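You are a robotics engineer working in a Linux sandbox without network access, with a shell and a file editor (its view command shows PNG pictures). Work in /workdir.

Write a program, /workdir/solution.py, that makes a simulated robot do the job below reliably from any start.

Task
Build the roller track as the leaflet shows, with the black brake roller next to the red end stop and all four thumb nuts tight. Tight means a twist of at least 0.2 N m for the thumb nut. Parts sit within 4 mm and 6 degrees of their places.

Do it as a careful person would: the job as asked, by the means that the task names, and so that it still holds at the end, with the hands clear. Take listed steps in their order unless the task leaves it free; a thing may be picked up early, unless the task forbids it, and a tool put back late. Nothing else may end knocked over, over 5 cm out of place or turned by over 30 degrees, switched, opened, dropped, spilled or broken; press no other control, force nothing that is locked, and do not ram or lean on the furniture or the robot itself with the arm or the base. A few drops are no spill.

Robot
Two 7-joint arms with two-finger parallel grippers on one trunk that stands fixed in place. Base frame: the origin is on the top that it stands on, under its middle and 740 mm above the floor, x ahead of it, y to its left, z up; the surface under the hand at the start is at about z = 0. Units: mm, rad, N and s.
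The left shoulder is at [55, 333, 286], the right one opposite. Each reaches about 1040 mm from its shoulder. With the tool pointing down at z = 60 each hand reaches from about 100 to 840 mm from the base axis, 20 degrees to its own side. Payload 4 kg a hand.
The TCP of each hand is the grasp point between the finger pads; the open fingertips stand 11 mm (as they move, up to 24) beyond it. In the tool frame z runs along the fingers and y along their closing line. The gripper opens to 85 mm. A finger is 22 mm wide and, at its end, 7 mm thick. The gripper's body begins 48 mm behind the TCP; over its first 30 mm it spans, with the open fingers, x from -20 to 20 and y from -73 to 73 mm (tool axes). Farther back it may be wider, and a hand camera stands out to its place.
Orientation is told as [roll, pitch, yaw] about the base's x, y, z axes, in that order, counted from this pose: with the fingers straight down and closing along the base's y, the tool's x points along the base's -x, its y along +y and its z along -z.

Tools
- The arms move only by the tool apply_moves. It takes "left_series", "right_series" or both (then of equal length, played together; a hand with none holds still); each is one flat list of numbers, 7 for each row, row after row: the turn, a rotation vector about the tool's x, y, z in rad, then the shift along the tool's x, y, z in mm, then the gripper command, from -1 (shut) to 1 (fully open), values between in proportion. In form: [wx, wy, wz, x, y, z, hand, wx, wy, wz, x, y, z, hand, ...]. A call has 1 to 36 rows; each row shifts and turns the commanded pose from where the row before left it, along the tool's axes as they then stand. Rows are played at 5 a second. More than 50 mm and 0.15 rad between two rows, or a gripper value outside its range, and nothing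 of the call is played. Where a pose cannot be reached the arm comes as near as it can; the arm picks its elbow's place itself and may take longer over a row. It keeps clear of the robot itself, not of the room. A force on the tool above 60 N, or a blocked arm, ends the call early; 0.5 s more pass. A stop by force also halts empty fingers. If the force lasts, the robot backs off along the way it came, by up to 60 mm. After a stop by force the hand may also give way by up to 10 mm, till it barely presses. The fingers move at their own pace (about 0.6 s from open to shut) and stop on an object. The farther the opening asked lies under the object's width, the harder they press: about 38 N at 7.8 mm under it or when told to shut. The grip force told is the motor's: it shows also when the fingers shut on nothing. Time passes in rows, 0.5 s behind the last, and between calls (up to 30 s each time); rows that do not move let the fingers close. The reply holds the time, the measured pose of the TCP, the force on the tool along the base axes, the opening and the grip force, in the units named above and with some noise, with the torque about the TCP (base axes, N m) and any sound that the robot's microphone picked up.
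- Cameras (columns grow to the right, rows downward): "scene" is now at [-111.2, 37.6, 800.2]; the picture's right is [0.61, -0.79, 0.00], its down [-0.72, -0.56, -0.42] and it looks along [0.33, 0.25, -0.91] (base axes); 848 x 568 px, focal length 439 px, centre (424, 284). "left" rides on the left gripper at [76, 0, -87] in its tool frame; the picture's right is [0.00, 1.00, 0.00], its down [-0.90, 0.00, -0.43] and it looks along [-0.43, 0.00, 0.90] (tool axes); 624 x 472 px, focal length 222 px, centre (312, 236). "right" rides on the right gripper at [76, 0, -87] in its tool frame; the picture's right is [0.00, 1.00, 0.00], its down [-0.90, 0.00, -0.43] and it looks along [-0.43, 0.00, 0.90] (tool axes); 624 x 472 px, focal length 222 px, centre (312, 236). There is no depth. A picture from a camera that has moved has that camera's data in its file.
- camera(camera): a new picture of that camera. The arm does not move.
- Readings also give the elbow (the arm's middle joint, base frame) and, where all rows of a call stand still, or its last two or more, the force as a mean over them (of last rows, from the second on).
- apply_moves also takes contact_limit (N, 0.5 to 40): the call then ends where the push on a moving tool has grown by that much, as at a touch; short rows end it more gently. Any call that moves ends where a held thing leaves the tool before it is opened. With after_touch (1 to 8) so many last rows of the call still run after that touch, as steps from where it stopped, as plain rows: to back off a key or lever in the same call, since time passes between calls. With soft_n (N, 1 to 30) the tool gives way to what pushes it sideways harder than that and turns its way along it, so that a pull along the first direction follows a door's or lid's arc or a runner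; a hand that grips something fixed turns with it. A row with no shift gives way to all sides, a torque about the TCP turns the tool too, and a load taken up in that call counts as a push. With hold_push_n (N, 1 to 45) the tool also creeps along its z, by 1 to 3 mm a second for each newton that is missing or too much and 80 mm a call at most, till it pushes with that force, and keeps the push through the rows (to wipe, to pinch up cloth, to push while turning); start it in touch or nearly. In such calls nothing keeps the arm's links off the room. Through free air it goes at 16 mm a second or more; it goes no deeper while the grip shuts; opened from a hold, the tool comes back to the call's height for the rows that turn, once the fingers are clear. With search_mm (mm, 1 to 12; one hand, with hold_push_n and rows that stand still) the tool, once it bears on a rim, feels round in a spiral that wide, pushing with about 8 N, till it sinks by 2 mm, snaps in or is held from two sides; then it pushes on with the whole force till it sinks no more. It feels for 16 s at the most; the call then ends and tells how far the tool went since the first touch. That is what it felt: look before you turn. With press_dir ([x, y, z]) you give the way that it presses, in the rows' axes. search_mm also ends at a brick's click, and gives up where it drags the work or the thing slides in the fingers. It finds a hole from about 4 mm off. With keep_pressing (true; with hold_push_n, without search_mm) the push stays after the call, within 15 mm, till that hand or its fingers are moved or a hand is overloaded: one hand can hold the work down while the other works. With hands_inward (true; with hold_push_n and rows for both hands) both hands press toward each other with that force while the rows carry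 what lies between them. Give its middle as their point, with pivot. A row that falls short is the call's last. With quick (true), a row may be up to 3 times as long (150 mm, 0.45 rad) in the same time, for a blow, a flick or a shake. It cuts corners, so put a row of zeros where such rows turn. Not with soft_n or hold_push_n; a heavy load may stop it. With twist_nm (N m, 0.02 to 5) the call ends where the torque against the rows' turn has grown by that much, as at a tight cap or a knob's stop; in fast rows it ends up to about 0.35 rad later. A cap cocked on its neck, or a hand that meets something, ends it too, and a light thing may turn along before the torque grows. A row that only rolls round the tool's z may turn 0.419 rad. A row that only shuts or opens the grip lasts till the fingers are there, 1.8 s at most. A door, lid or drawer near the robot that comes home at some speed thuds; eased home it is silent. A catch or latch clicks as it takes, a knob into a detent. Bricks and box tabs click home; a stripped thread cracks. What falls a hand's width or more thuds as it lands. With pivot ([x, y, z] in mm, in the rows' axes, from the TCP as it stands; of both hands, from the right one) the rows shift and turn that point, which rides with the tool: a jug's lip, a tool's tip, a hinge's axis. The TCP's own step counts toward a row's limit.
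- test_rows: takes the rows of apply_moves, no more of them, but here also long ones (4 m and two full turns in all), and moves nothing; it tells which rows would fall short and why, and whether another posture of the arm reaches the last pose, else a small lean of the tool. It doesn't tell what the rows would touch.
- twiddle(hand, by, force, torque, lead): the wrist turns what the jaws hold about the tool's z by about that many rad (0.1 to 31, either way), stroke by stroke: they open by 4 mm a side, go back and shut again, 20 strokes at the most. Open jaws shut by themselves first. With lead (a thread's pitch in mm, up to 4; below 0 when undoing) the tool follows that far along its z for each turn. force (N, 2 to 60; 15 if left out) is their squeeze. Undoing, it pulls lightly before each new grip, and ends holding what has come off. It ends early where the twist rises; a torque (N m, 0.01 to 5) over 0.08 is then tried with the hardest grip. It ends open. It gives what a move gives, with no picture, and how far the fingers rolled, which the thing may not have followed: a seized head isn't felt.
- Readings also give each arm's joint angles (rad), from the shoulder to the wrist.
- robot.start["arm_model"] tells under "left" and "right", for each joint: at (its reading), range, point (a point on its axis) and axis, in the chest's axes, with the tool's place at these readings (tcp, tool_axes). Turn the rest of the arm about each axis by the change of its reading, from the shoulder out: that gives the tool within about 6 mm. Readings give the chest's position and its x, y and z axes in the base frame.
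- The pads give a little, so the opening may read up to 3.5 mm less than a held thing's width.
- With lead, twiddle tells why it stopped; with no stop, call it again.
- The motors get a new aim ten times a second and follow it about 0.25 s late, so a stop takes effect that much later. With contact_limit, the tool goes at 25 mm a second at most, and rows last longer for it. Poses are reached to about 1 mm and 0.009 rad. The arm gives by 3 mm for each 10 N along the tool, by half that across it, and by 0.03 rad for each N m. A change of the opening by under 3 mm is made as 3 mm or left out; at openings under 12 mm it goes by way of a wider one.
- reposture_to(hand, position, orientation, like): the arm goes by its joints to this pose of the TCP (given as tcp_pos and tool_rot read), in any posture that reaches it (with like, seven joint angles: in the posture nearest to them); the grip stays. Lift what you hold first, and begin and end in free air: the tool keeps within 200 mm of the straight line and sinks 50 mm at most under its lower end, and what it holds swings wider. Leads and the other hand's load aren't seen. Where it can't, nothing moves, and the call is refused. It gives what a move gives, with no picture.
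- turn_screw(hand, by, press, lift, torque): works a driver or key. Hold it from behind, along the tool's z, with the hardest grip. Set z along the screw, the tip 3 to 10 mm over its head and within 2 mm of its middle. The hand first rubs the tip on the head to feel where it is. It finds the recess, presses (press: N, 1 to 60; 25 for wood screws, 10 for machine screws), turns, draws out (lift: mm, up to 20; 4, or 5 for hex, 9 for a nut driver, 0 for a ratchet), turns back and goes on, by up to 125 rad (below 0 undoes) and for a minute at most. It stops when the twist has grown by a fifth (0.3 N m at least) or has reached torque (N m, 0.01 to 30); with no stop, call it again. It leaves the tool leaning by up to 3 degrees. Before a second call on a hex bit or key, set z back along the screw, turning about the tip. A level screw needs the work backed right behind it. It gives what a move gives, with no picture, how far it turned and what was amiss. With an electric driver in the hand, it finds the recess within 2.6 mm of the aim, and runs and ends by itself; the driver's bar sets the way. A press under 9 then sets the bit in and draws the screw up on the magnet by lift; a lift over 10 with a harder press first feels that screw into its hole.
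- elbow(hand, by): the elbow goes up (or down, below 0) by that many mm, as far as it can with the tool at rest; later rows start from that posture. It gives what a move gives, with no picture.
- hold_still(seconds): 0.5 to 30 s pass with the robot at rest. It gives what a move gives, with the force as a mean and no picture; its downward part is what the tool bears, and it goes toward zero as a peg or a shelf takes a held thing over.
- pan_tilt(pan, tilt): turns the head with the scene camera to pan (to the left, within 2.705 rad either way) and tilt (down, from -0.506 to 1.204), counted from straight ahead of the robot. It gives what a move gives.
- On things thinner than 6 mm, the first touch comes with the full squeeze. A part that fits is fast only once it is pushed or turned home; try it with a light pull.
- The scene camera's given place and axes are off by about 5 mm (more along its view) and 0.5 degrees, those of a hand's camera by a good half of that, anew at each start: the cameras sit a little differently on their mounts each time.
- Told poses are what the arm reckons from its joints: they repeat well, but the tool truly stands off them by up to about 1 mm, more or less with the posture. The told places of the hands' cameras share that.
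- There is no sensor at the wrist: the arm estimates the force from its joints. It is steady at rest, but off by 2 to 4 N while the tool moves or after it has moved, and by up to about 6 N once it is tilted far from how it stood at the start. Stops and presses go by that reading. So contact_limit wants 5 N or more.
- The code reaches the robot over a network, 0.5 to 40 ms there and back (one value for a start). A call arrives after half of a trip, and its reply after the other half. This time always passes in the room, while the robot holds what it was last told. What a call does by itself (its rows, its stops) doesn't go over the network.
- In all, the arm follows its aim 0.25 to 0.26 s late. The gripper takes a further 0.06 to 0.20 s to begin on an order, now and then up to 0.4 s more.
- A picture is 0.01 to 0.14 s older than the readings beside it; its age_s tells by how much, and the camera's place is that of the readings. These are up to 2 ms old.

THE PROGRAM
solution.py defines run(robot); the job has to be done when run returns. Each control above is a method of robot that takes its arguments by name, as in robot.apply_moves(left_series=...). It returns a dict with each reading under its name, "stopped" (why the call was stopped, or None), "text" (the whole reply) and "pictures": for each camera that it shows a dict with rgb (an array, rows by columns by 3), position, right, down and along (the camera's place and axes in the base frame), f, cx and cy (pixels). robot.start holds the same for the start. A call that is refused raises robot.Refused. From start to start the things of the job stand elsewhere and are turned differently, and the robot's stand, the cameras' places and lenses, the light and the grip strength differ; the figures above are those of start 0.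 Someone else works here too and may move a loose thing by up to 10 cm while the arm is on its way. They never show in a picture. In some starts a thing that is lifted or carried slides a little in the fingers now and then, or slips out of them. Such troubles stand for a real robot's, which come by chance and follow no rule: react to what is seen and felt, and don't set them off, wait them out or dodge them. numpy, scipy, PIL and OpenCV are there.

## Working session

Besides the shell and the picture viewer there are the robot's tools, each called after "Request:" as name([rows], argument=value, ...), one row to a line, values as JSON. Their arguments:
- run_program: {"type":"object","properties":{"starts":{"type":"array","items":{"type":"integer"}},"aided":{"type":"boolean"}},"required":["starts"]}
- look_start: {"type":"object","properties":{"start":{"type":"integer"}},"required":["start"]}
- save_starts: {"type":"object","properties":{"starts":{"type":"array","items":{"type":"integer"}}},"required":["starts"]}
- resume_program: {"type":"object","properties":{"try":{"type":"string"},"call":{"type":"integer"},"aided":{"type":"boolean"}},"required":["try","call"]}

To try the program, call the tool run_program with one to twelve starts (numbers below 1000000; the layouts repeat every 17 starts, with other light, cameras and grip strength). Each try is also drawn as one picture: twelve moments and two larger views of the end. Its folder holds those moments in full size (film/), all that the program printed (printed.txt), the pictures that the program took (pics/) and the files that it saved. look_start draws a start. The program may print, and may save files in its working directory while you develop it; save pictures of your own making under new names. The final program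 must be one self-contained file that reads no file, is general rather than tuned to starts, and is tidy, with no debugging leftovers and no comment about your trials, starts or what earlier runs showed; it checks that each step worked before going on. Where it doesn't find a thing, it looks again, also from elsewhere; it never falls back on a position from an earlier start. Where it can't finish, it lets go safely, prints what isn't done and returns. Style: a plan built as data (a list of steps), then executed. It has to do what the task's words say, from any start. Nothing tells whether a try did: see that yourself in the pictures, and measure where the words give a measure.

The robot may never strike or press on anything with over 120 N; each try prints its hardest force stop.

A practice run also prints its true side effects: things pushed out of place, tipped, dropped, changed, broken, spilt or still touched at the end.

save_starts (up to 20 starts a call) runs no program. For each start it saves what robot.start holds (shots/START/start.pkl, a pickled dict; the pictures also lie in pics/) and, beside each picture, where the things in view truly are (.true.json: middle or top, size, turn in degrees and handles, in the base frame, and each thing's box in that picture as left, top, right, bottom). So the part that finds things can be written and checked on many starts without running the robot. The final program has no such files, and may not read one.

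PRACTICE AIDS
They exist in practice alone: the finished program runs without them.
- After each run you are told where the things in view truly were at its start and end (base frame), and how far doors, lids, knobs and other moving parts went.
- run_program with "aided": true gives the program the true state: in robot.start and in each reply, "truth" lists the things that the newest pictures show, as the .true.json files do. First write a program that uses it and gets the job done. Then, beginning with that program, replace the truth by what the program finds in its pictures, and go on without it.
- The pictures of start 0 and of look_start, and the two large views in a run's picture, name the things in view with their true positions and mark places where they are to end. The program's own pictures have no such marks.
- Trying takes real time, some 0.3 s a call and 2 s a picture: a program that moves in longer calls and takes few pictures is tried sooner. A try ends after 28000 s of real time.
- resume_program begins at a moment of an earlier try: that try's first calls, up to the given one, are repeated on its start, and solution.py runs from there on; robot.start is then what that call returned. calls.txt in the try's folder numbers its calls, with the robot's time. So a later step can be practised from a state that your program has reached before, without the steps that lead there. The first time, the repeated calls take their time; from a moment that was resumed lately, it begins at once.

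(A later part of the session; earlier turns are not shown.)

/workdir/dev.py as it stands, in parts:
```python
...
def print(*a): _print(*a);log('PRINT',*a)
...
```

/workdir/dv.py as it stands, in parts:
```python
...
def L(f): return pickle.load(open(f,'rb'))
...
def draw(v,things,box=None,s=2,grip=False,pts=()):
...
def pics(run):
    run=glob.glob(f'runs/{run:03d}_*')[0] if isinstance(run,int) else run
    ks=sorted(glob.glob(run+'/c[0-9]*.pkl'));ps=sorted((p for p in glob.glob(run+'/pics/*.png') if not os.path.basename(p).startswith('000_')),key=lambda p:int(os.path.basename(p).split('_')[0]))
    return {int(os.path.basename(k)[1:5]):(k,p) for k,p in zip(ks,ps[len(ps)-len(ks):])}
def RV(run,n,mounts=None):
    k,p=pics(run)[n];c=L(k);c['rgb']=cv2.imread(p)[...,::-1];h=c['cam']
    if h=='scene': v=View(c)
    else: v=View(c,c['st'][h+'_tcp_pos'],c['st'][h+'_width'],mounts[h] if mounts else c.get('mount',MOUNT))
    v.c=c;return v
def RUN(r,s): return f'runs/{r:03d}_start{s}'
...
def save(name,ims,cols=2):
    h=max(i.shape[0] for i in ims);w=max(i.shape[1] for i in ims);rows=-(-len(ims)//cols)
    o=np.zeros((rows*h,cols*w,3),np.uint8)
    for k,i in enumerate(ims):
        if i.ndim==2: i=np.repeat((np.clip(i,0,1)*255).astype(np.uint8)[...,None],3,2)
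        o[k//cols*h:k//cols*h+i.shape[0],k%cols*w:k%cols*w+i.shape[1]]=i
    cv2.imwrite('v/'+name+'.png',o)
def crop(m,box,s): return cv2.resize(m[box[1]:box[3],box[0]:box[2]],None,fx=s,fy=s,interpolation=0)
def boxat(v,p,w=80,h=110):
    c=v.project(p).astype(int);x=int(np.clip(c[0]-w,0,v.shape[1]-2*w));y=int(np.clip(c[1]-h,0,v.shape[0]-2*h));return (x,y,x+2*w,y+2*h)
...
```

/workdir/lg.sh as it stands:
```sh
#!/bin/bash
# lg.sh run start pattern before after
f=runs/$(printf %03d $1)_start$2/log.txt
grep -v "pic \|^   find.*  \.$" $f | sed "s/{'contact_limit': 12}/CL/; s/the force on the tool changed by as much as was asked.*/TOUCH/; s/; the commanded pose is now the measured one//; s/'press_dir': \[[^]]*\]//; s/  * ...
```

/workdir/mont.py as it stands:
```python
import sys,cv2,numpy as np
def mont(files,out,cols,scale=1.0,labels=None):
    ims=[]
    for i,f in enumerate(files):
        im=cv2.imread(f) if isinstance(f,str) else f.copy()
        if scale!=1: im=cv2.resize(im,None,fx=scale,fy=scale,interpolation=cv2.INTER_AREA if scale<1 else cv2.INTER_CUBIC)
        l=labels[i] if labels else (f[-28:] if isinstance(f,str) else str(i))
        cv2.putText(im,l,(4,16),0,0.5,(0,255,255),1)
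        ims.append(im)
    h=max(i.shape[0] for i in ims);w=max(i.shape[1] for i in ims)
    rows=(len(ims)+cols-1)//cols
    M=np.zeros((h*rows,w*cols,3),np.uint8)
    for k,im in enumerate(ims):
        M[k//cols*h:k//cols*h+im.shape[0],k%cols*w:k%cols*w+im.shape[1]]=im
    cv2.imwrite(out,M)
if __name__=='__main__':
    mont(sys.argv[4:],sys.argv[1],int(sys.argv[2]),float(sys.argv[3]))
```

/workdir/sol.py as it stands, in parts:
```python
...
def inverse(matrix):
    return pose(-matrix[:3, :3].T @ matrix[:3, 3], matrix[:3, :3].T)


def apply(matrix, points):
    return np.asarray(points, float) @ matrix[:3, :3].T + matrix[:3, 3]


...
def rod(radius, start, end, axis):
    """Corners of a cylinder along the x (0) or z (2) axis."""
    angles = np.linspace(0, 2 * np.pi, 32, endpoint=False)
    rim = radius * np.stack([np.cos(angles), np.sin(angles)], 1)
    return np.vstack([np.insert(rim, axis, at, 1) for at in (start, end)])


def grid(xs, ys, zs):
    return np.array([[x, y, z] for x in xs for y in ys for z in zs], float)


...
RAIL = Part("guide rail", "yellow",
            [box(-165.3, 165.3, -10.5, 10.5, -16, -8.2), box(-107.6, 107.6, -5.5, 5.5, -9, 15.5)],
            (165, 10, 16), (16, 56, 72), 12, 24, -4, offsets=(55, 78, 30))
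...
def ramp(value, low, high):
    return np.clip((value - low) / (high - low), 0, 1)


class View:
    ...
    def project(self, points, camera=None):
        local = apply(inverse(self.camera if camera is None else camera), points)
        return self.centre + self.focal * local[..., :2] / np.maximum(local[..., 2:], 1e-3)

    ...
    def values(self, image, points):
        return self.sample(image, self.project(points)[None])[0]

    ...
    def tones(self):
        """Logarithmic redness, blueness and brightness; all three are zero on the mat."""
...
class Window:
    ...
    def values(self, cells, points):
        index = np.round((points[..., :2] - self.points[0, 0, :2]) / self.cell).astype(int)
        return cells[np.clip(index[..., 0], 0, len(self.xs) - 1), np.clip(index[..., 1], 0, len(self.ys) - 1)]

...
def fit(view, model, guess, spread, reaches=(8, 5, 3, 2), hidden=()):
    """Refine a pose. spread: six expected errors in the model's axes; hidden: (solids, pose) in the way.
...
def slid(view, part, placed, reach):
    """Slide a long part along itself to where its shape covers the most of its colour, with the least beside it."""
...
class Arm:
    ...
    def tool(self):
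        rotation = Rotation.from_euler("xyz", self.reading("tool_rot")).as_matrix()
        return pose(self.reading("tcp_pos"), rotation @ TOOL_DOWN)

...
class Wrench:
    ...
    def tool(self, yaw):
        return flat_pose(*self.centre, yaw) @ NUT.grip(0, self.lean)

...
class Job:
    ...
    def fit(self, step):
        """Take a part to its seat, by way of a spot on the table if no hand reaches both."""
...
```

```bash
cd /workdir && cat t9.py; W=200 ./lg.sh 41 51 "did not go into" 45 14
```

```text
from dv import *
import re,sys
# true turn of each nut between its fitting and the end of its tightening
for run in sorted(glob.glob(f'runs/{int(sys.argv[1]):03d}_*')):
    P={int(f[-8:-4]):f for f in glob.glob(run+'/c[0-9]*.pkl')};out=[]
    calls=[L(run+f'/s{k:02d}.pkl')['call'] for k in range(10,19)];F=L(run+'/s10.pkl')['frame']
    lines=open(run+'/log.txt').read()
    for i in range(4):
        a,b=calls[2*i+1],calls[2*i+2];ys=[]
        for n in sorted(P):
            if a<=n<=b:
                x=[x for x in L(P[n])['truth'] if x['name']=='thumb nut' and np.hypot(*(apply(inverse(F),x['centre'])[:2]-STUDS[i]))<4]
                if x: ys.append((x[0]['yaw'],x[0]['centre'][2]))
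        out.append('z%.0f->%.0f turn %.2f'%(ys[0][1],ys[-1][1],36+np.radians((ys[0][0]-ys[-1][0]-np.degrees(36))%360)))
    print(run[5:],' | '.join(out))
 [122 l 1 t=161.4] [305.8 254.8 69.2] w 28.1 0.1 F [-0.4 -0.8 0.6] Tz 0.02 q [ 0.2 0.5 -0.1 -0.3] 
 [123 l 3 t=162.5] [305.1 254.3 110. ] w 28.1 0.1 F [-0.1 -0.7 1.3] Tz -0.28 q [ 0.2 0.4 -0.1 -0.2] 
 seat_in [-0.3 1. -0.2 0. 0. -1.3]
 seated fit the end stop [-1.9 0.3 -0.9 -0. -1.8 -7.1] err [-2.3 -0.1 -1. ] -0.4
== 8 fit guide rail 1 call 124 t=162.5 cpu=10
 find guide rail 0.71 [201.5 131.2 15.1 165.4 0. ] err [-1.5 -1.8 -0.9] 0.4 .
 choose left -1.68 [201.5 131.2 15.1 165.4 0. ] lean -0.0 off -55 relay False
 [126 l 5 t=164.5] [255.3 117.3 110.7] w 24.1 0.0 F [0.4 1.2 1.7] Tz -0.06 q [ 0.7 0.3 -0.2 -0.7] 
 find guide rail 0.95 [202.3 132.9 15.9 165.4 -0. ] err [-0.7 -0.1 -0.1] 0.4 .
 choose left -2.44 [202.3 132.9 15.9 165.4 -0. ] lean -0.0 off -55 relay False
 [129 l 2 t=165.8] [255.9 119.1 68.4] w 24.1 0.0 F [ 1.2 -0.3 1.8] Tz -0.08 q [ 0.7 0.4 -0.1 -0.7] 
 [130 l 7 t=167.7] CL [256.2 119.2 36.3] w 24.1 0.1 F [ 1.2 -0.6 1.7] Tz -0.04 q [ 0.7 0.5 -0.1 -0.8] 
 [131 l 1 t=168.8] [256.1 119.2 36.5] w 11.8 30.8 F [ 0.4 -0.3 1.6] Tz -0.03 q [ 0.7 0.5 -0.1 -0.8] 
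 measure_load [-40.4 0. 20.1 -0. 3.5 -3.6] change [-15. 0.8 3.5] err [-82.1 21.3 0.6] -0.3
 [133 l 17 t=173.6] [349.5 329.7 121.4] w 11.8 30.5 F [ 0.5 -2.2 0.7] Tz -0.06 q [-0.4 0.3 -0.5 1.3] 
 measure_load [-40.4 0.2 20.2 -0.1 3. -2.5] change [ 0. -0.1 -0.6] err [-0.8 84.2 0.4] 0.1
 seat_in [ 0.5 -0. 0.3 0. 0. -2. ]
 [135 l 1 t=174.4] [374.3 329.2 104.8] w 11.8 30.9 F [ 0. -1. -0.1] Tz -0.03 q [-0.4 0.4 -0.5 1.2] 
 [136 l 3 t=175.5] [372. 328.7 105.3] w 11.8 30.6 F [-0.3 -0.4 -0.2] Tz -0.05 q [-0.4 0.4 -0.5 1.2] 
 [137 l 7 t=177.4] CL [372.3 328.6 86.7] w 11.8 30.8 F [ 1.1 -0.4 3.1] Tz -0.32 q [-0.3 0.4 -0.4 1.2] stopped in row 7 (left hand): TOUCH
 [138 l 4 t=178.7] {'hold_push_n': 8, } [372.6 328.6 86.7] w 11.8 31.5 F [ 1.6 -1.2 6.6] Tz -0.12 q [-0.3 0.4 -0.4 1.2] 
 [139 l 4 t=195.4] {'hold_push_n': 8, , 'search_mm': 4} [372.4 329.2 85.9] w 11.8 30.9 F [ 1.5 -0.9 7. ] Tz 0.0 q [-0.3 0.4 -0.4 1.1] the left tool went since the first touch: [-0.4, 0.4, -0.9]
 [140 l 3 t=196.6] CL [371.5 330. 94.8] w 11.8 30.9 F [ 1.4 -1. -0.1] Tz -0.07 q [-0.3 0.4 -0.4 1.2] 
 [141 l 4 t=197.9] [348.1 329.9 120. ] w 11.8 30.7 F [ 0.7 0. -0.3] Tz -0.11 q [-0.4 0.3 -0.5 1.3] 
 measure_load [-40.4 0.1 18.7 0.1 59.3 -0.2] change [ 0. 1.5 56.3] err [-1. 84.4 -3.6] -0.1
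 seat_in [ 0.5 -0. 0.3 0. 0. -1.7]
 [143 l 2 t=199.7] [370.4 328.4 98.3] w 11.8 30.8 F [ 1. 0.4 -0.3] Tz -0.16 q [-0.3 0.4 -0.4 1.1] 
 [144 l 3 t=200.8] [373.3 327.5 102.4] w 11.8 30.8 F [ 0.9 -0.5 1.3] Tz 0.01 q [-0.3 0.4 -0.4 1.1] 
 [145 l 3 t=201.9] [372.8 327.6 101.3] w 11.8 31.1 F [ 1. -1.7 1.3] Tz -0.09 q [-0.3 0.4 -0.4 1.1] 
 [146 l 3 t=203.1] [372.4 328. 101.4] w 11.8 31.4 F [-0.2 -1.4 1.9] Tz -0.06 q [-0.3 0.4 -0.4 1.1] 
 [147 l 7 t=204.8] CL [373.5 327.5 85.8] w 11.8 30.9 F [ 0.7 -1.5 2. ] Tz -0.2 q [-0.3 0.4 -0.4 1.1] stopped in row 6 (left hand): TOUCH
 [148 l 4 t=206.1] {'hold_push_n': 8, } [372.7 327.5 85.6] w 11.8 30.9 F [-0.1 -0.3 5.5] Tz -0.05 q [-0.2 0.4 -0.4 1.1] 
 [149 l 4 t=222.9] {'hold_push_n': 8, , 'search_mm': 4} [370.1 326. 85.3] w 11.8 31.3 F [ 3. -2.4 5.8] Tz 0.03 q [-0.2 0.4 -0.4 1.1] the left tool went since the first touch: [-2.6, -1.6, -0.3]
 [150 l 3 t=224.0] CL [369.2 326.6 94.7] w 11.8 30.6 F [ 1. -1.8 -0.2] Tz -0.06 q [-0.3 0.4 -0.4 1.1] 
 [151 l 4 t=225.3] [348.3 328.9 115.5] w 11.8 30.1 F [ 1.7 -1. 1.4] Tz -0.15 q [-0.3 0.3 -0.5 1.1] 
 measure_load [-40.4 0.1 18.5 0.1 101.8 -0.1] change [ 0. 0.2 42.6] err [-0.7 85.3 -1.6] -0.2
 seat_in [ 0.2 0.2 0.1 0. 0. -1.8]
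 [153 l 2 t=226.4] [372. 327.9 96.2] w 11.8 30.9 F [ 0.3 -0.7 2.3] Tz -0.13 q [-0.2 0.4 -0.4 1. ] 
 [154 l 3 t=227.5] [372.6 327.3 100.2] w 11.8 31.1 F [ 1.1 -0.8 0.8] Tz -0.26 q [-0.2 0.4 -0.4 1. ] 
 [155 l 3 t=228.6] [373.4 326.6 98.7] w 11.8 30.7 F [-0.2 -1.1 0.7] Tz -0.23 q [-0.2 0.4 -0.4 1. ] 
 [156 l 3 t=229.8] [372.6 328. 99.4] w 11.8 30.6 F [ 0.7 -2.3 1.6] Tz -0.13 q [-0.2 0.4 -0.4 1. ] 
 [157 l 7 t=231.5] CL [373.4 327.2 84.9] w 11.8 31.5 F [ 1.7 -1.7 1.2] Tz 0.07 q [-0.2 0.4 -0.4 1. ] stopped in row 6 (left hand): TOUCH
 [158 l 4 t=232.8] {'hold_push_n': 8, } [373.5 327.3 84.8] w 11.8 30.6 F [ 1.6 -2.4 5.2] Tz 0.08 q [-0.2 0.4 -0.4 1. ] 
 [159 l 4 t=249.5] {'hold_push_n': 8, , 'search_mm': 4} [374.4 327.5 84.6] w 11.8 30.6 F [-0.7 -4.6 13.5] Tz -0.16 q [-0.2 0.4 -0.4 1. ] the left tool went since the first touch: [1.0, 0.3, -0.2]
 [160 l 3 t=250.7] CL [374.3 328.5 94.3] w 11.8 30.5 F [ 0.7 -1.7 -1.1] Tz -0.1 q [-0.2 0.4 -0.4 1. ] 
PRINT fit guide rail 1: the guide rail did not go into its seat
 [161 l 13 t=254.9] [432.9 659.9 112.9] w 11.8 30.7 F [-0.6 0.3 1.9] Tz -0.04 q [-0.9 0.7 -0.4 1.9] 
 measure_load [ 2.4 0. 18. 0.1 198.8 -0.2] change [-42.7 -3.8 97. ] err [ 0.7 41.4 -4.2] 0.5
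 [163 l 19 t=259.4] CL [434. 700.5 34. ] w 11.8 31.2 F [-1.9 -4.1 10.5] Tz -0.23 q [-0.9 0.8 -0.2 1.8] 
 [164 l 2 t=260.5] CL [434.1 700.9 34. ] w 11.8 30.6 F [-0.4 -1.2 1.1] Tz -0.19 q [-0.9 0.8 -0.2 1.8] stopped in row 2 (left hand): TOUCH
 [165 l 1 t=261.4] [433.1 700.5 33.8] w 34.4 0.0 F [-0.6 -1.2 0.5] Tz -0.22 q [-0.9 0.8 -0.2 1.8] 
 [166 l 4 t=262.9] [433.8 700.5 109.2] w 34.4 0.1 F [ 1. -2.8 0.6] Tz -0.08 q [-0.9 0.7 -0.3 1.9] 
 find guide rail 0.87 [433.1 658.2 16.3 89.3 0. ] err [ 0.1 -1.8 0.3] 0.3 .
 choose left -2.36 [433.1 658.2 16.3 89.3 0. ] lean -0.0 off -55 relay False
 [169 l 4 t=265.8] [431.1 603.7 109.8] w 24.4 0.0 F [ 1.2 -1.4 1.6] Tz -0.15 q [-0.9 0.6 -0.4 1.9] 
 [171 l 4 t=267.1] [321.1 604.9 125.2] w 24.4 0.1 F [ 0.1 -1.1 0.3] Tz -0.22 q [-1.2 0.5 -0.5 2.1] 
 [173 l 4 t=268.5] [432.2 604.1 109.6] w 24.4 0.0 F [ 0.7 -0.6 1.3] Tz -0.24 q [-0.9 0.6 -0.4 1.9] 
 find guide rail 0.94 [432.9 659.1 15.6 89.4 0. ] err [-0.1 -0.9 -0.4] 0.4 .
 choose left -2.60 [432.9 659.1 15.6 89.4 0. ] lean -0.0 off -55 relay False
 [175 l 2 t=270.2] [430.8 604.8 67. ] w 24.4 0.1 F [ 0.3 -1. 2.2] Tz -0.19 q [-0.9 0.7 -0.4 1.9] 
```

```bash
cd /workdir && cp -r src src_041 && python3 - <<'E'
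from dv import *
run=RUN(41,51)
ims=[]
class A: pass
for n in (128,132,134,142):
    v=RV(run,n);c=v.c
    tr=[x for x in c['truth'] if x['name']=='guide rail'];print(n,[(x['centre'],x['yaw']) for x in tr])
    th=[]
    if c['load']:
        exp=v.tool@c['load'][1];t=time.time()
        for reach in (45,110):
            s=slid(v,RAIL,exp,reach);pl,sh=fit(v,RAIL.model,s,[4,.4,3,.003,.05,.003],(10,6,3,2));print('  ',reach,(inverse(exp)@s)[:3,3],pl[:3,3],sh,time.time()-t)
        print('  exp',fit(v,RAIL.model,exp,(1.0, 0.4, 1.5, 0.003, 0.02, 0.003),(5,3,2,2))[1])
        th=[(RAIL.solids,pl)]
    ims.append(draw(v,th,None,1))
save('a',ims,2)
E
```

```text
Traceback (most recent call last):
  File "<stdin>", line 6, in <module>
  File "/workdir/dv.py", line 26, in RV
    k,p=pics(run)[n];c=L(k);c['rgb']=cv2.imread(p)[...,::-1];h=c['cam']
        ~~~~~~~~~^^^
KeyError: 128
```

View /workdir/v/a.png

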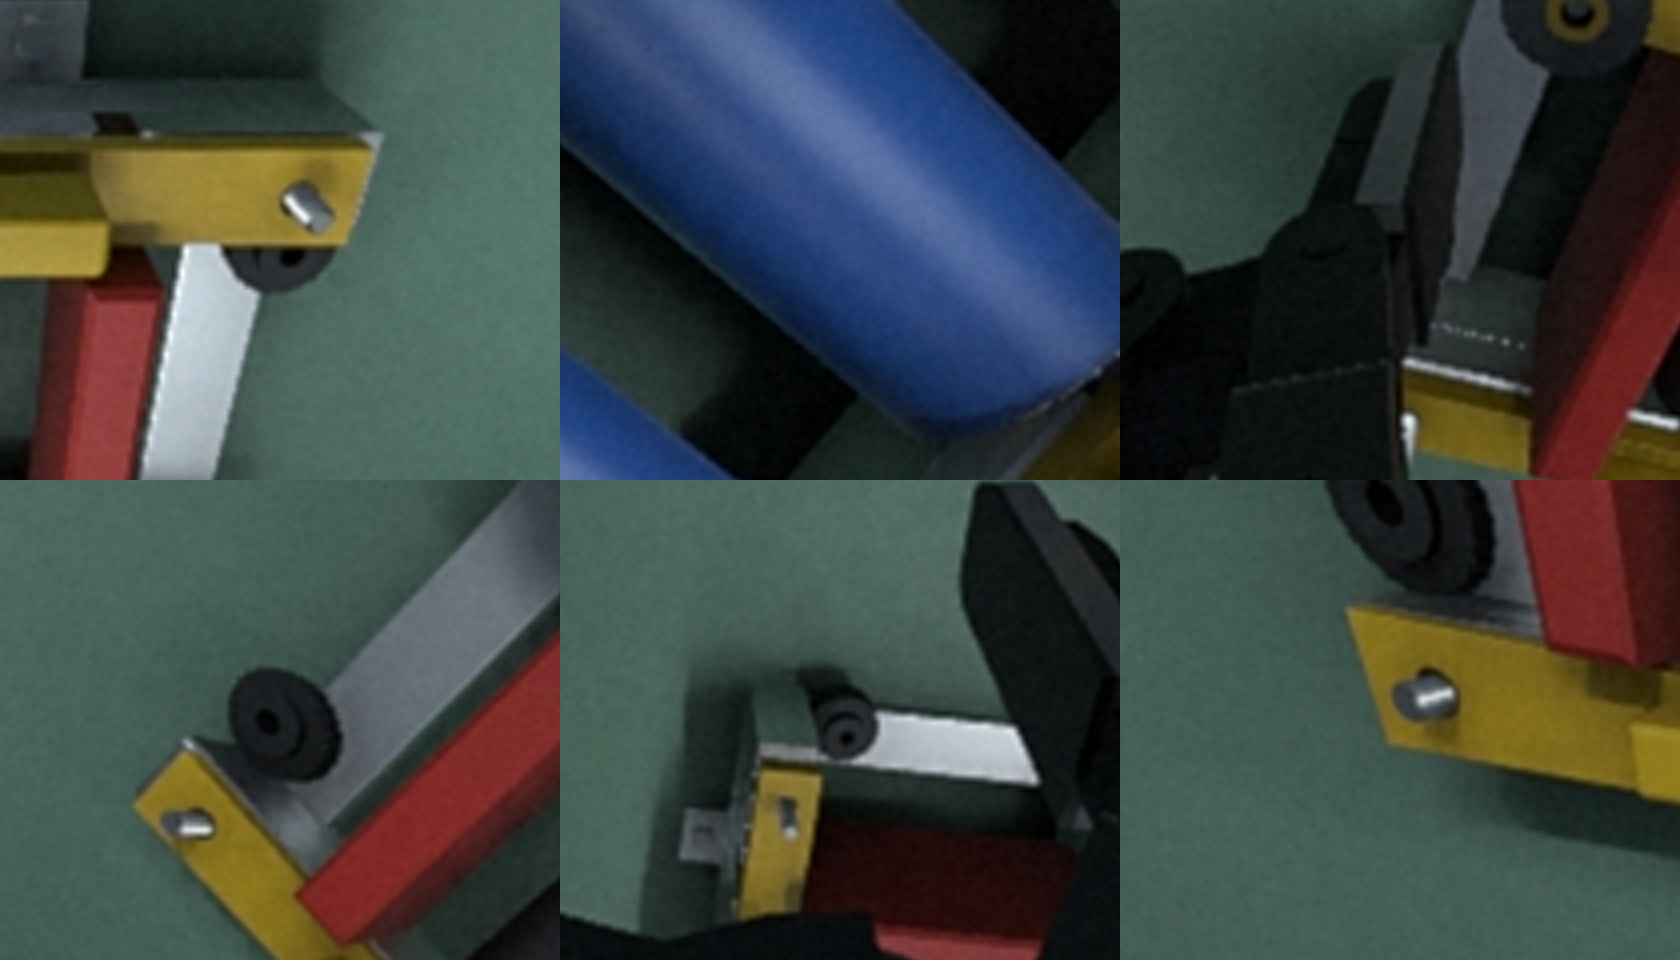

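```bash
cd /workdir && python3 - <<'E'
from dv import *
run=RUN(41,51)
ims=[]
for n in (127,132,134,142):
    v=RV(run,n);c=v.c
    tr=[x for x in c['truth'] if x['name']=='guide rail'];print(n,[(x['centre'],x['yaw']) for x in tr])
    th=[]
    if c['load']:
        exp=v.tool@c['load'][1];t=time.time()
        for reach in (45,110):
            s=slid(v,RAIL,exp,reach);pl,sh=fit(v,RAIL.model,s,[4,.4,3,.003,.05,.003],(10,6,3,2));print('  ',reach,(inverse(exp)@s)[:3,3],pl[:3,3],sh,time.time()-t)
        print('  exp',fit(v,RAIL.model,exp,(1.0, 0.4, 1.5, 0.003, 0.02, 0.003),(5,3,2,2))[1])
        th=[(RAIL.solids,pl)]
    ims.append(draw(v,th,None,1))
save('a',ims,2)
E
```

```text
127 [([445.0, 307.0, 16.0], 95.0), ([203.0, 133.0, 16.0], -15.0)]
132 [([445.0, 307.0, 16.0], 95.0), ([299.0, 108.0, 16.0], -14.0)]
   45 [-15.   0.   0.] [216.92 129.33  16.6 ] 0.8461538461538461 0.04043936729431152
   110 [-98.   0.   0.] [297.97 108.63  16.32] 0.96 0.08898496627807617
  exp 0.6779661016949152
134 [([445.0, 307.0, 16.0], 95.0), ([350.0, 286.0, 101.0], -90.0)]
   45 [0. 0. 0.] [349.23 370.18 101.24] 0.8220338983050848 0.039688825607299805
   110 [-86.  -0.  -0.] [349.37 284.67 101.29] 0.93 0.09073615074157715
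  exp 0.8220338983050848
142 [([445.0, 307.0, 16.0], 95.0), ([349.0, 286.0, 105.0], -90.0)]
   45 [0. 0. 0.] [348.03 370.23  99.26] 0.7401574803149606 0.03796839714050293
   110 [-101.    0.    0.] [347.95 273.64 106.91] 0.9408602150537635 0.08740448951721191
  exp 0.7580645161290323
```

View /workdir/v/a.png

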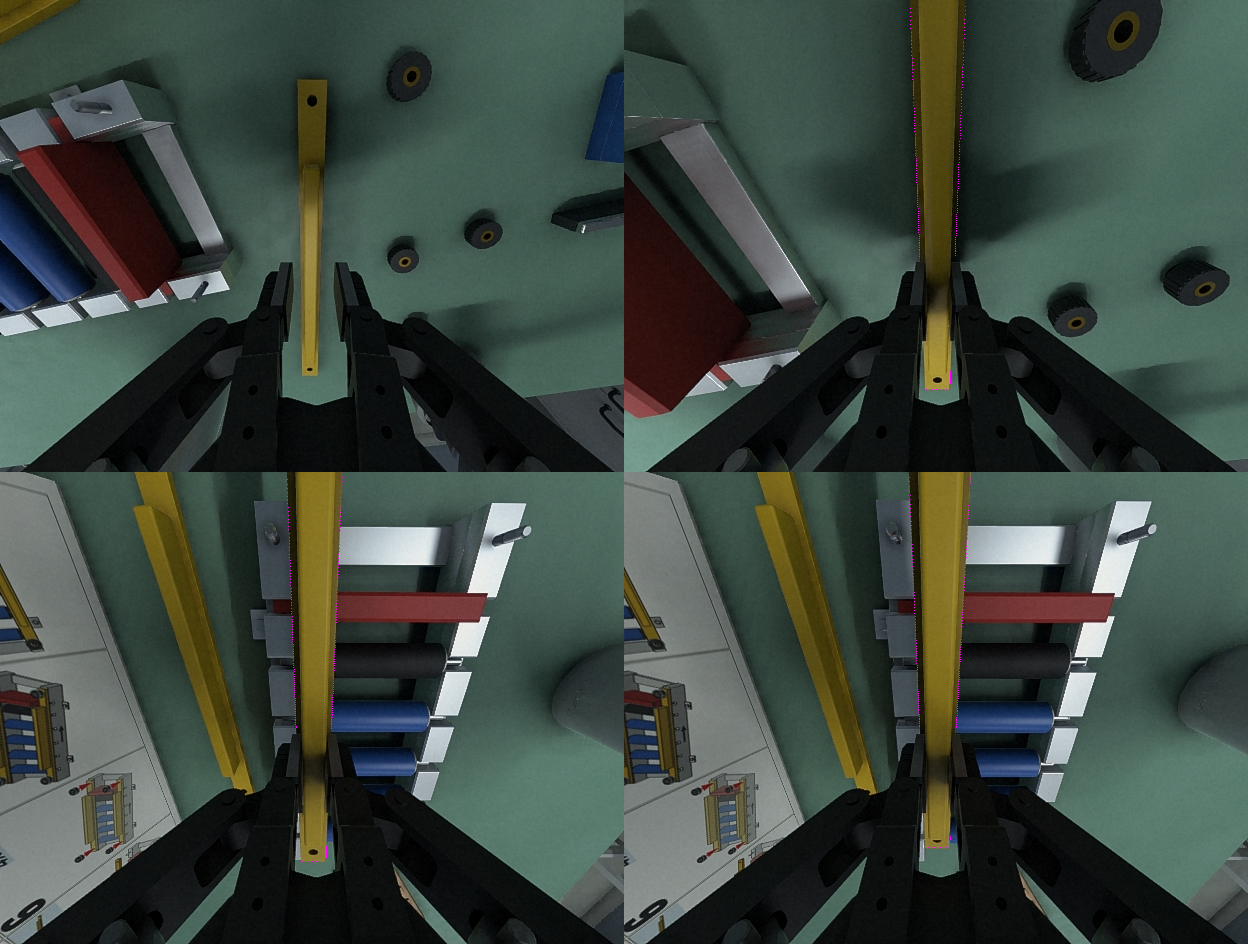

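```bash
cd /workdir && cat ed.py mock.py; python3 - <<'E'
from dv import *
run=RUN(41,45)
ims=[]
p=np.array([348,-95,16.])
for n in (440,448,456,442):
    v=RV(run,n);b=boxat(v,p,70,60)
    ims+= [draw(v,[],b,3),crop(v.dark,b,3),crop(ramp(v.tones[2],0.5,-2.0),b,3),crop(v.neutral,b,3)]
    q=v.project(p).astype(int);print(n,q,np.round(v.tones[:,min(q[1],471),q[0]+4],2))
save('a',ims,4)
E
```

```text
def sub(f,a,b,c=1):
    f=f if '/' in f or f.endswith('.py') else __import__('glob').glob(f'src/{f}*')[0]
    t=open(f).read();assert t.count(a)>=1,(f,a);assert c==0 or t.count(a)==1,('multi',f,a);open(f,'w').write(t.replace(a,b))
from dv import *
import sys
LAY=L('lay.pkl')
class Mock:
    class Refused(Exception): pass
    def __init__(s,n):
        s.start=L(f'shots/{n}/start.pkl');s.r=dict(s.start);s.rows=0;s.job=None;s.gap=99;s.top=0
        s.T={h:pose(s.r[h+'_tcp_pos'],Rotation.from_euler('xyz',s.r[h+'_tool_rot']).as_matrix()@TOOL_DOWN) for h in HANDS}
    def test_rows(s,**k): return {'text':'ok'}
    def apply_moves(s,**k):
        for a in s.job.arms:
            h=a.name
            if h+'_series' in k:
                q=list(s.r[h+'_joint angles']);sp=a.polar_now()[3]
                for r in np.reshape(k[h+'_series'],(-1,7)):
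                    assert np.linalg.norm(r[3:6])<=50 and (np.linalg.norm(r[:3])<=.15 or (np.linalg.norm(r[[0,1,3,4,5]])<1e-3 and abs(r[2])<=.419)),r
                    s.T[h]=s.T[h]@nudge(np.r_[r[3:6],r[:3]]);s.rows+=1;s.high=max(getattr(s,'high',0),s.T[h][2,3])
                    sp+=wrap(a.polar(s.T[h][None])[0,3]-sp);assert 0<sp<6.29,sp
                    s.gap=min(s.gap,s.job.room.clearance(s.T[h][None],a.spheres)[0])
                    if a.load: s.top=max(s.top,s.T[h][2,3])
                q[6]=a.side*(np.pi-sp);s.r[h+'_joint angles']=q
                s.r[h+'_tcp_pos']=s.T[h][:3,3];s.r[h+'_tool_rot']=Rotation.from_matrix(s.T[h][:3,:3]@TOOL_DOWN).as_euler('xyz')
        return {**{k:v for k,v in s.r.items() if k.startswith(HANDS)},'stopped':None,'text':''}
for n in map(int,sys.argv[1:]) if len(sys.argv)>1 else range(17):
    t0=time.time();r=Mock(n);J=Job(r);r.job=J;J.survey(None);o=[]
    try:
        tops=apply(J.frame,np.vstack(FRAME_TOPS))
        for arm in reversed(J.arms):
            J.use(arm);c=[]
            for spin in sorted((0.9,2.4,3.9,5.4),reverse=bool(arm.polar_now()[3]>np.pi)):
                cost,tool=J.viewpoint(arm,tops,150,(spin-.3,spin,spin+.3));c.append(f'{arm.sees(tool[None],tops)[0]*100:.0f}'+('!' if cost>=7 else ''))
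                if cost<7: J.travel(arm,tool)
            o.append('cal'+arm.name[0]+'/'.join(c))
        things={p:[flat_pose(*x['centre'],np.radians(x['yaw'])+(np.pi/2 if p in(ROLLER,BRAKE,STOP) else 0)) for x in LAY[n%17]['things'] if x['name']==p.name] for p in (ROLLER,BRAKE,STOP,RAIL,NUT)}
        for st in PLAN:
            if st.action=='fit':
                p=st.part;goal=J.frame@flat_pose(*st.seat)
                while things[p]:
                    m=J.choose([Piece(p,x,.5) for x in things[p]],goal)
                    if m is None: o.append(p.name[:2]+' NONE');break
                    a=m.arm;a.opening=p.opening;J.travel(a,above(m.lying@m.grip,p.opening));a.line(m.lying@m.grip);a.load=(p,inverse(m.grip))
                    J.travel(a,lifted(p,m.goal)@m.grip);a.line(m.goal@m.grip);a.load=None;a.line(above(a.aim,p.opening))
                    things[p]=[x for x in things[p] if apart(x,m.lying)>1]
                    lean=-np.arcsin(m.grip[0,2])
                    o.append(p.name[:2]+a.name[0].upper()+(f'{lean:+.1f}' if abs(lean)>.01 else '')+('relay' if m.relay else '')+(f'({m.cost+1.5:.1f})' if m.cost>.5 else ''))
                    if not m.relay: break
                    things[p]=[m.goal]+things[p]
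                else: o.append(p.name[:2]+' missing')
            if st.action=='tighten':
                stud=apply(J.frame,[*st.seat[:2],56.5]);w=max(J.wrenches(stud),key=lambda w:w[0])[1];a,g,lo,hi=w.arm,NUT.grip(0,w.lean),w.low,w.low+w.span;o.append(f'[{a.name[0]}{hi-lo:.1f}'+(f'{-np.arcsin(g[0,2]):+.1f}' if g[2,2]>-.999 else '')+']');J.use(a);J.travel(a,above(flat_pose(*stud,lo)@g,36))
        J.leave()
    except Trouble as e: o.append('TROUBLE '+str(e))
    print(n,' '.join(o),f'| rows {r.rows} gap {r.gap:.0f} top {r.top:.0f} high {r.high:.0f} {time.time()-t0:.0f}s',flush=True)
440 [190  99] [ 0.22  0.17 -1.43]
448 [356 328] [ 0.2   0.13 -0.75]
456 [359 460] [ 0.22  0.17 -1.34]
442 [178 317] [ 0.13  0.12 -1.84]
```

View /workdir/v/a.png

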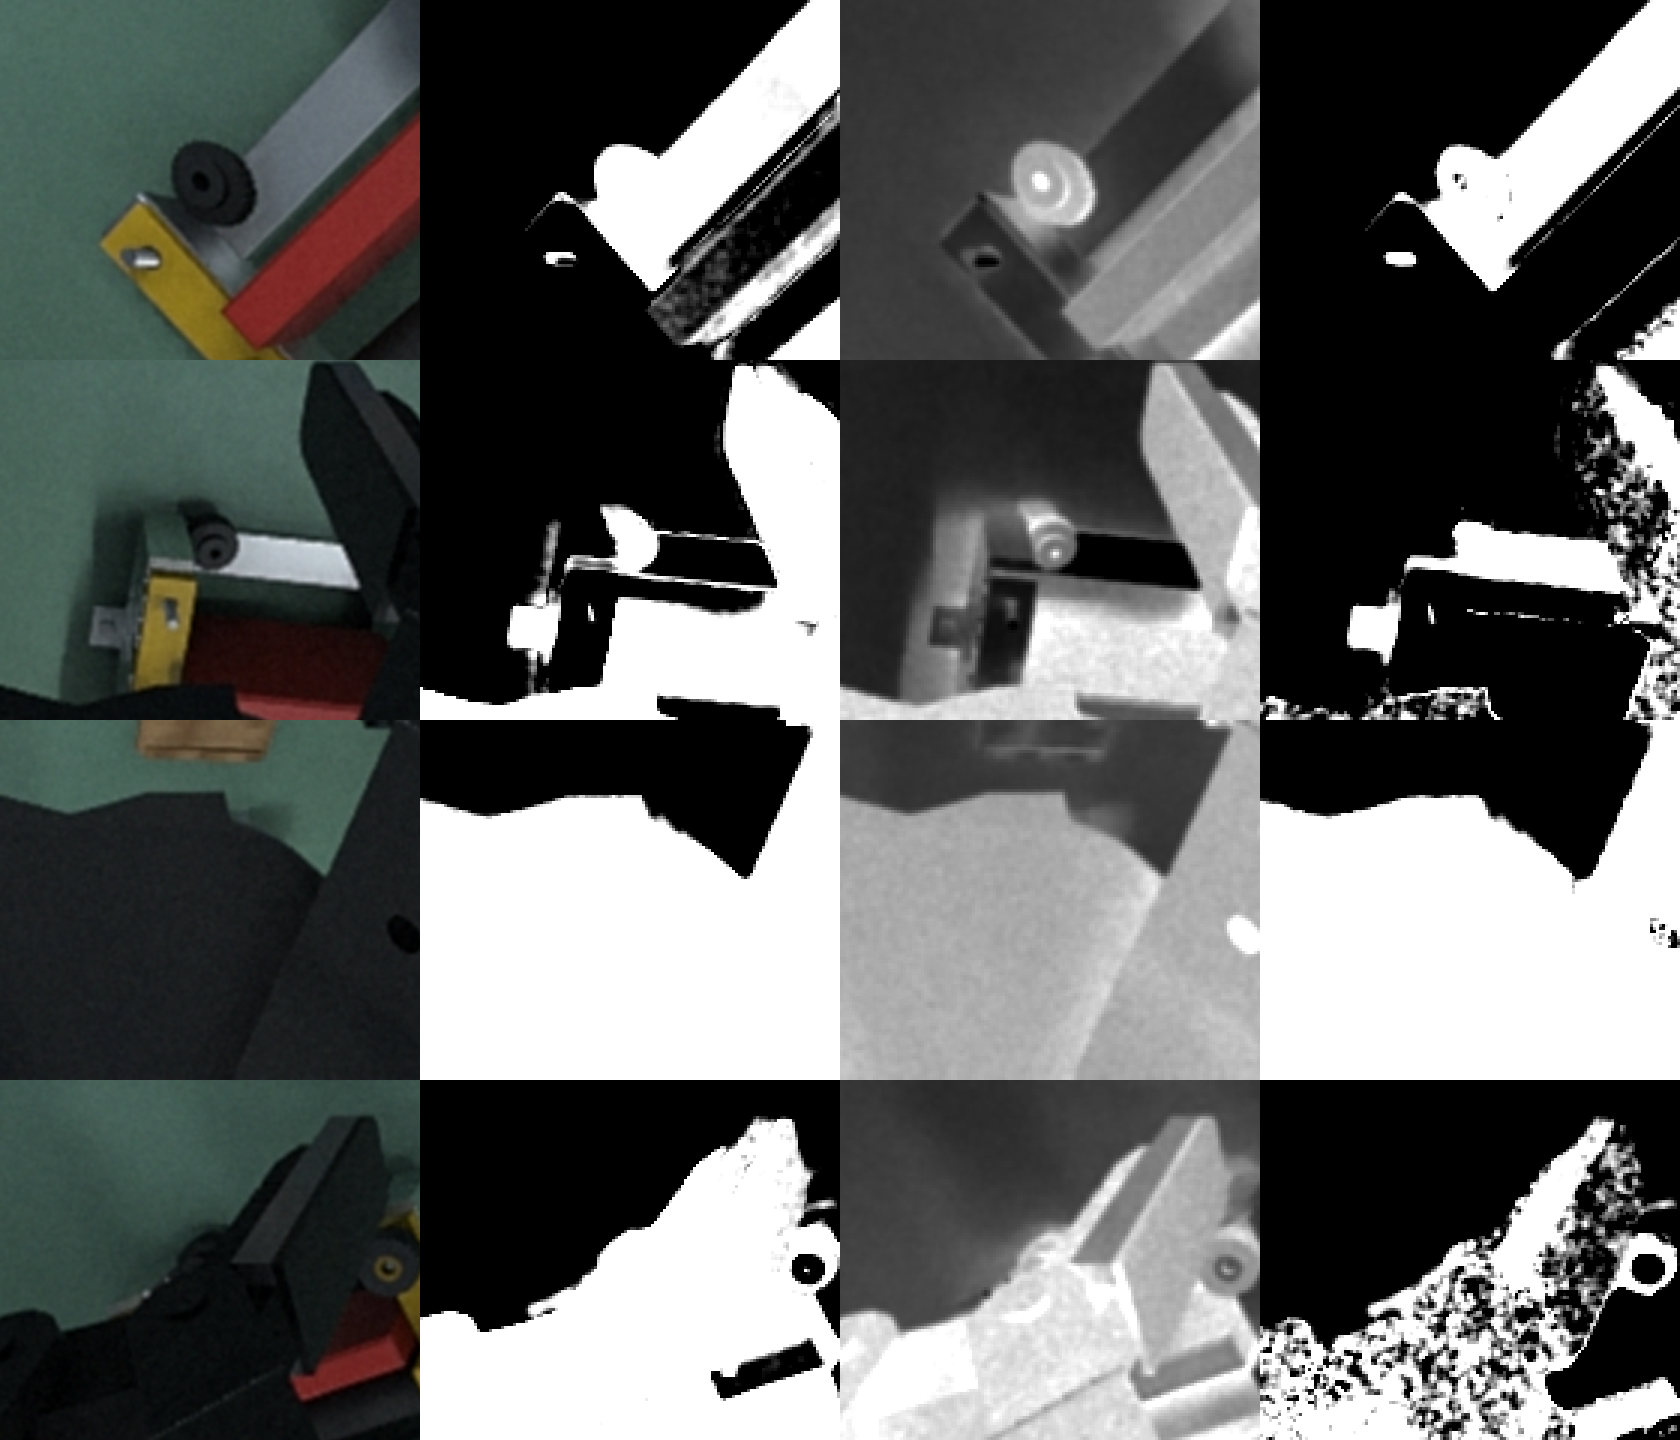

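```bash
cd /workdir && cat > t13.py <<'E'
from dv import *
from multiprocessing import Pool
def one(run):
    o=[];P=pics(run)
    F=L(run+'/s03.pkl')['frame'];c10=L(run+'/s10.pkl')['call'] if os.path.exists(run+'/s10.pkl') else 1e9
    for n in list(P)[8::2]:
        v=RV(run,n)
        if v.tool is None: continue
        for x in v.c['truth'] or []:
            if x['name']=='thumb nut' and x['centre'][2]<10 and not x.get('tilt'):
                pts=np.array(x['centre'])+rod(10,8,8,2)[:32];d=np.linalg.norm(pts[0]-v.camera[:3,3])
                if d<330 and v.values(v.free,pts).min()>.9 and v.values(v.brass,np.array(x['centre'])+rod(4.5,8,8,2)).mean()>.4: o.append((0,np.median(v.values(v.tones[2],pts))))
        for sx in (-1,1):
            pts=apply(F,grid([sx*156],np.arange(-30,31,5),[8]))
            if np.linalg.norm(pts[0]-v.camera[:3,3])<330 and v.values(v.free,pts).min()>.9 and v.values(v.neutral,pts).min()>.8: o.append((1,np.median(v.values(v.tones[2],pts))))
    return o
if __name__=='__main__':
    R=Pool(4).map(one,sorted(glob.glob('runs/03[57]_*')+glob.glob('runs/041_*')))
    o=np.array(sum(R,[]))
    for k in (0,1): print(k,(o[:,0]==k).sum(),np.percentile(o[o[:,0]==k,1],[1,5,25,50,75,90,95,99]))
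E
nproc; time python3 t13.py
```

```text
2
0 227 [-1.49 -1.21 -0.94 -0.8  -0.56 -0.46 -0.4  -0.3 ]
1 461 [-0.39 -0.25  0.05  0.4   0.7   0.81  0.85  0.9 ]
real	0m8.535s
user	0m14.794s
sys	0m1.547s
```

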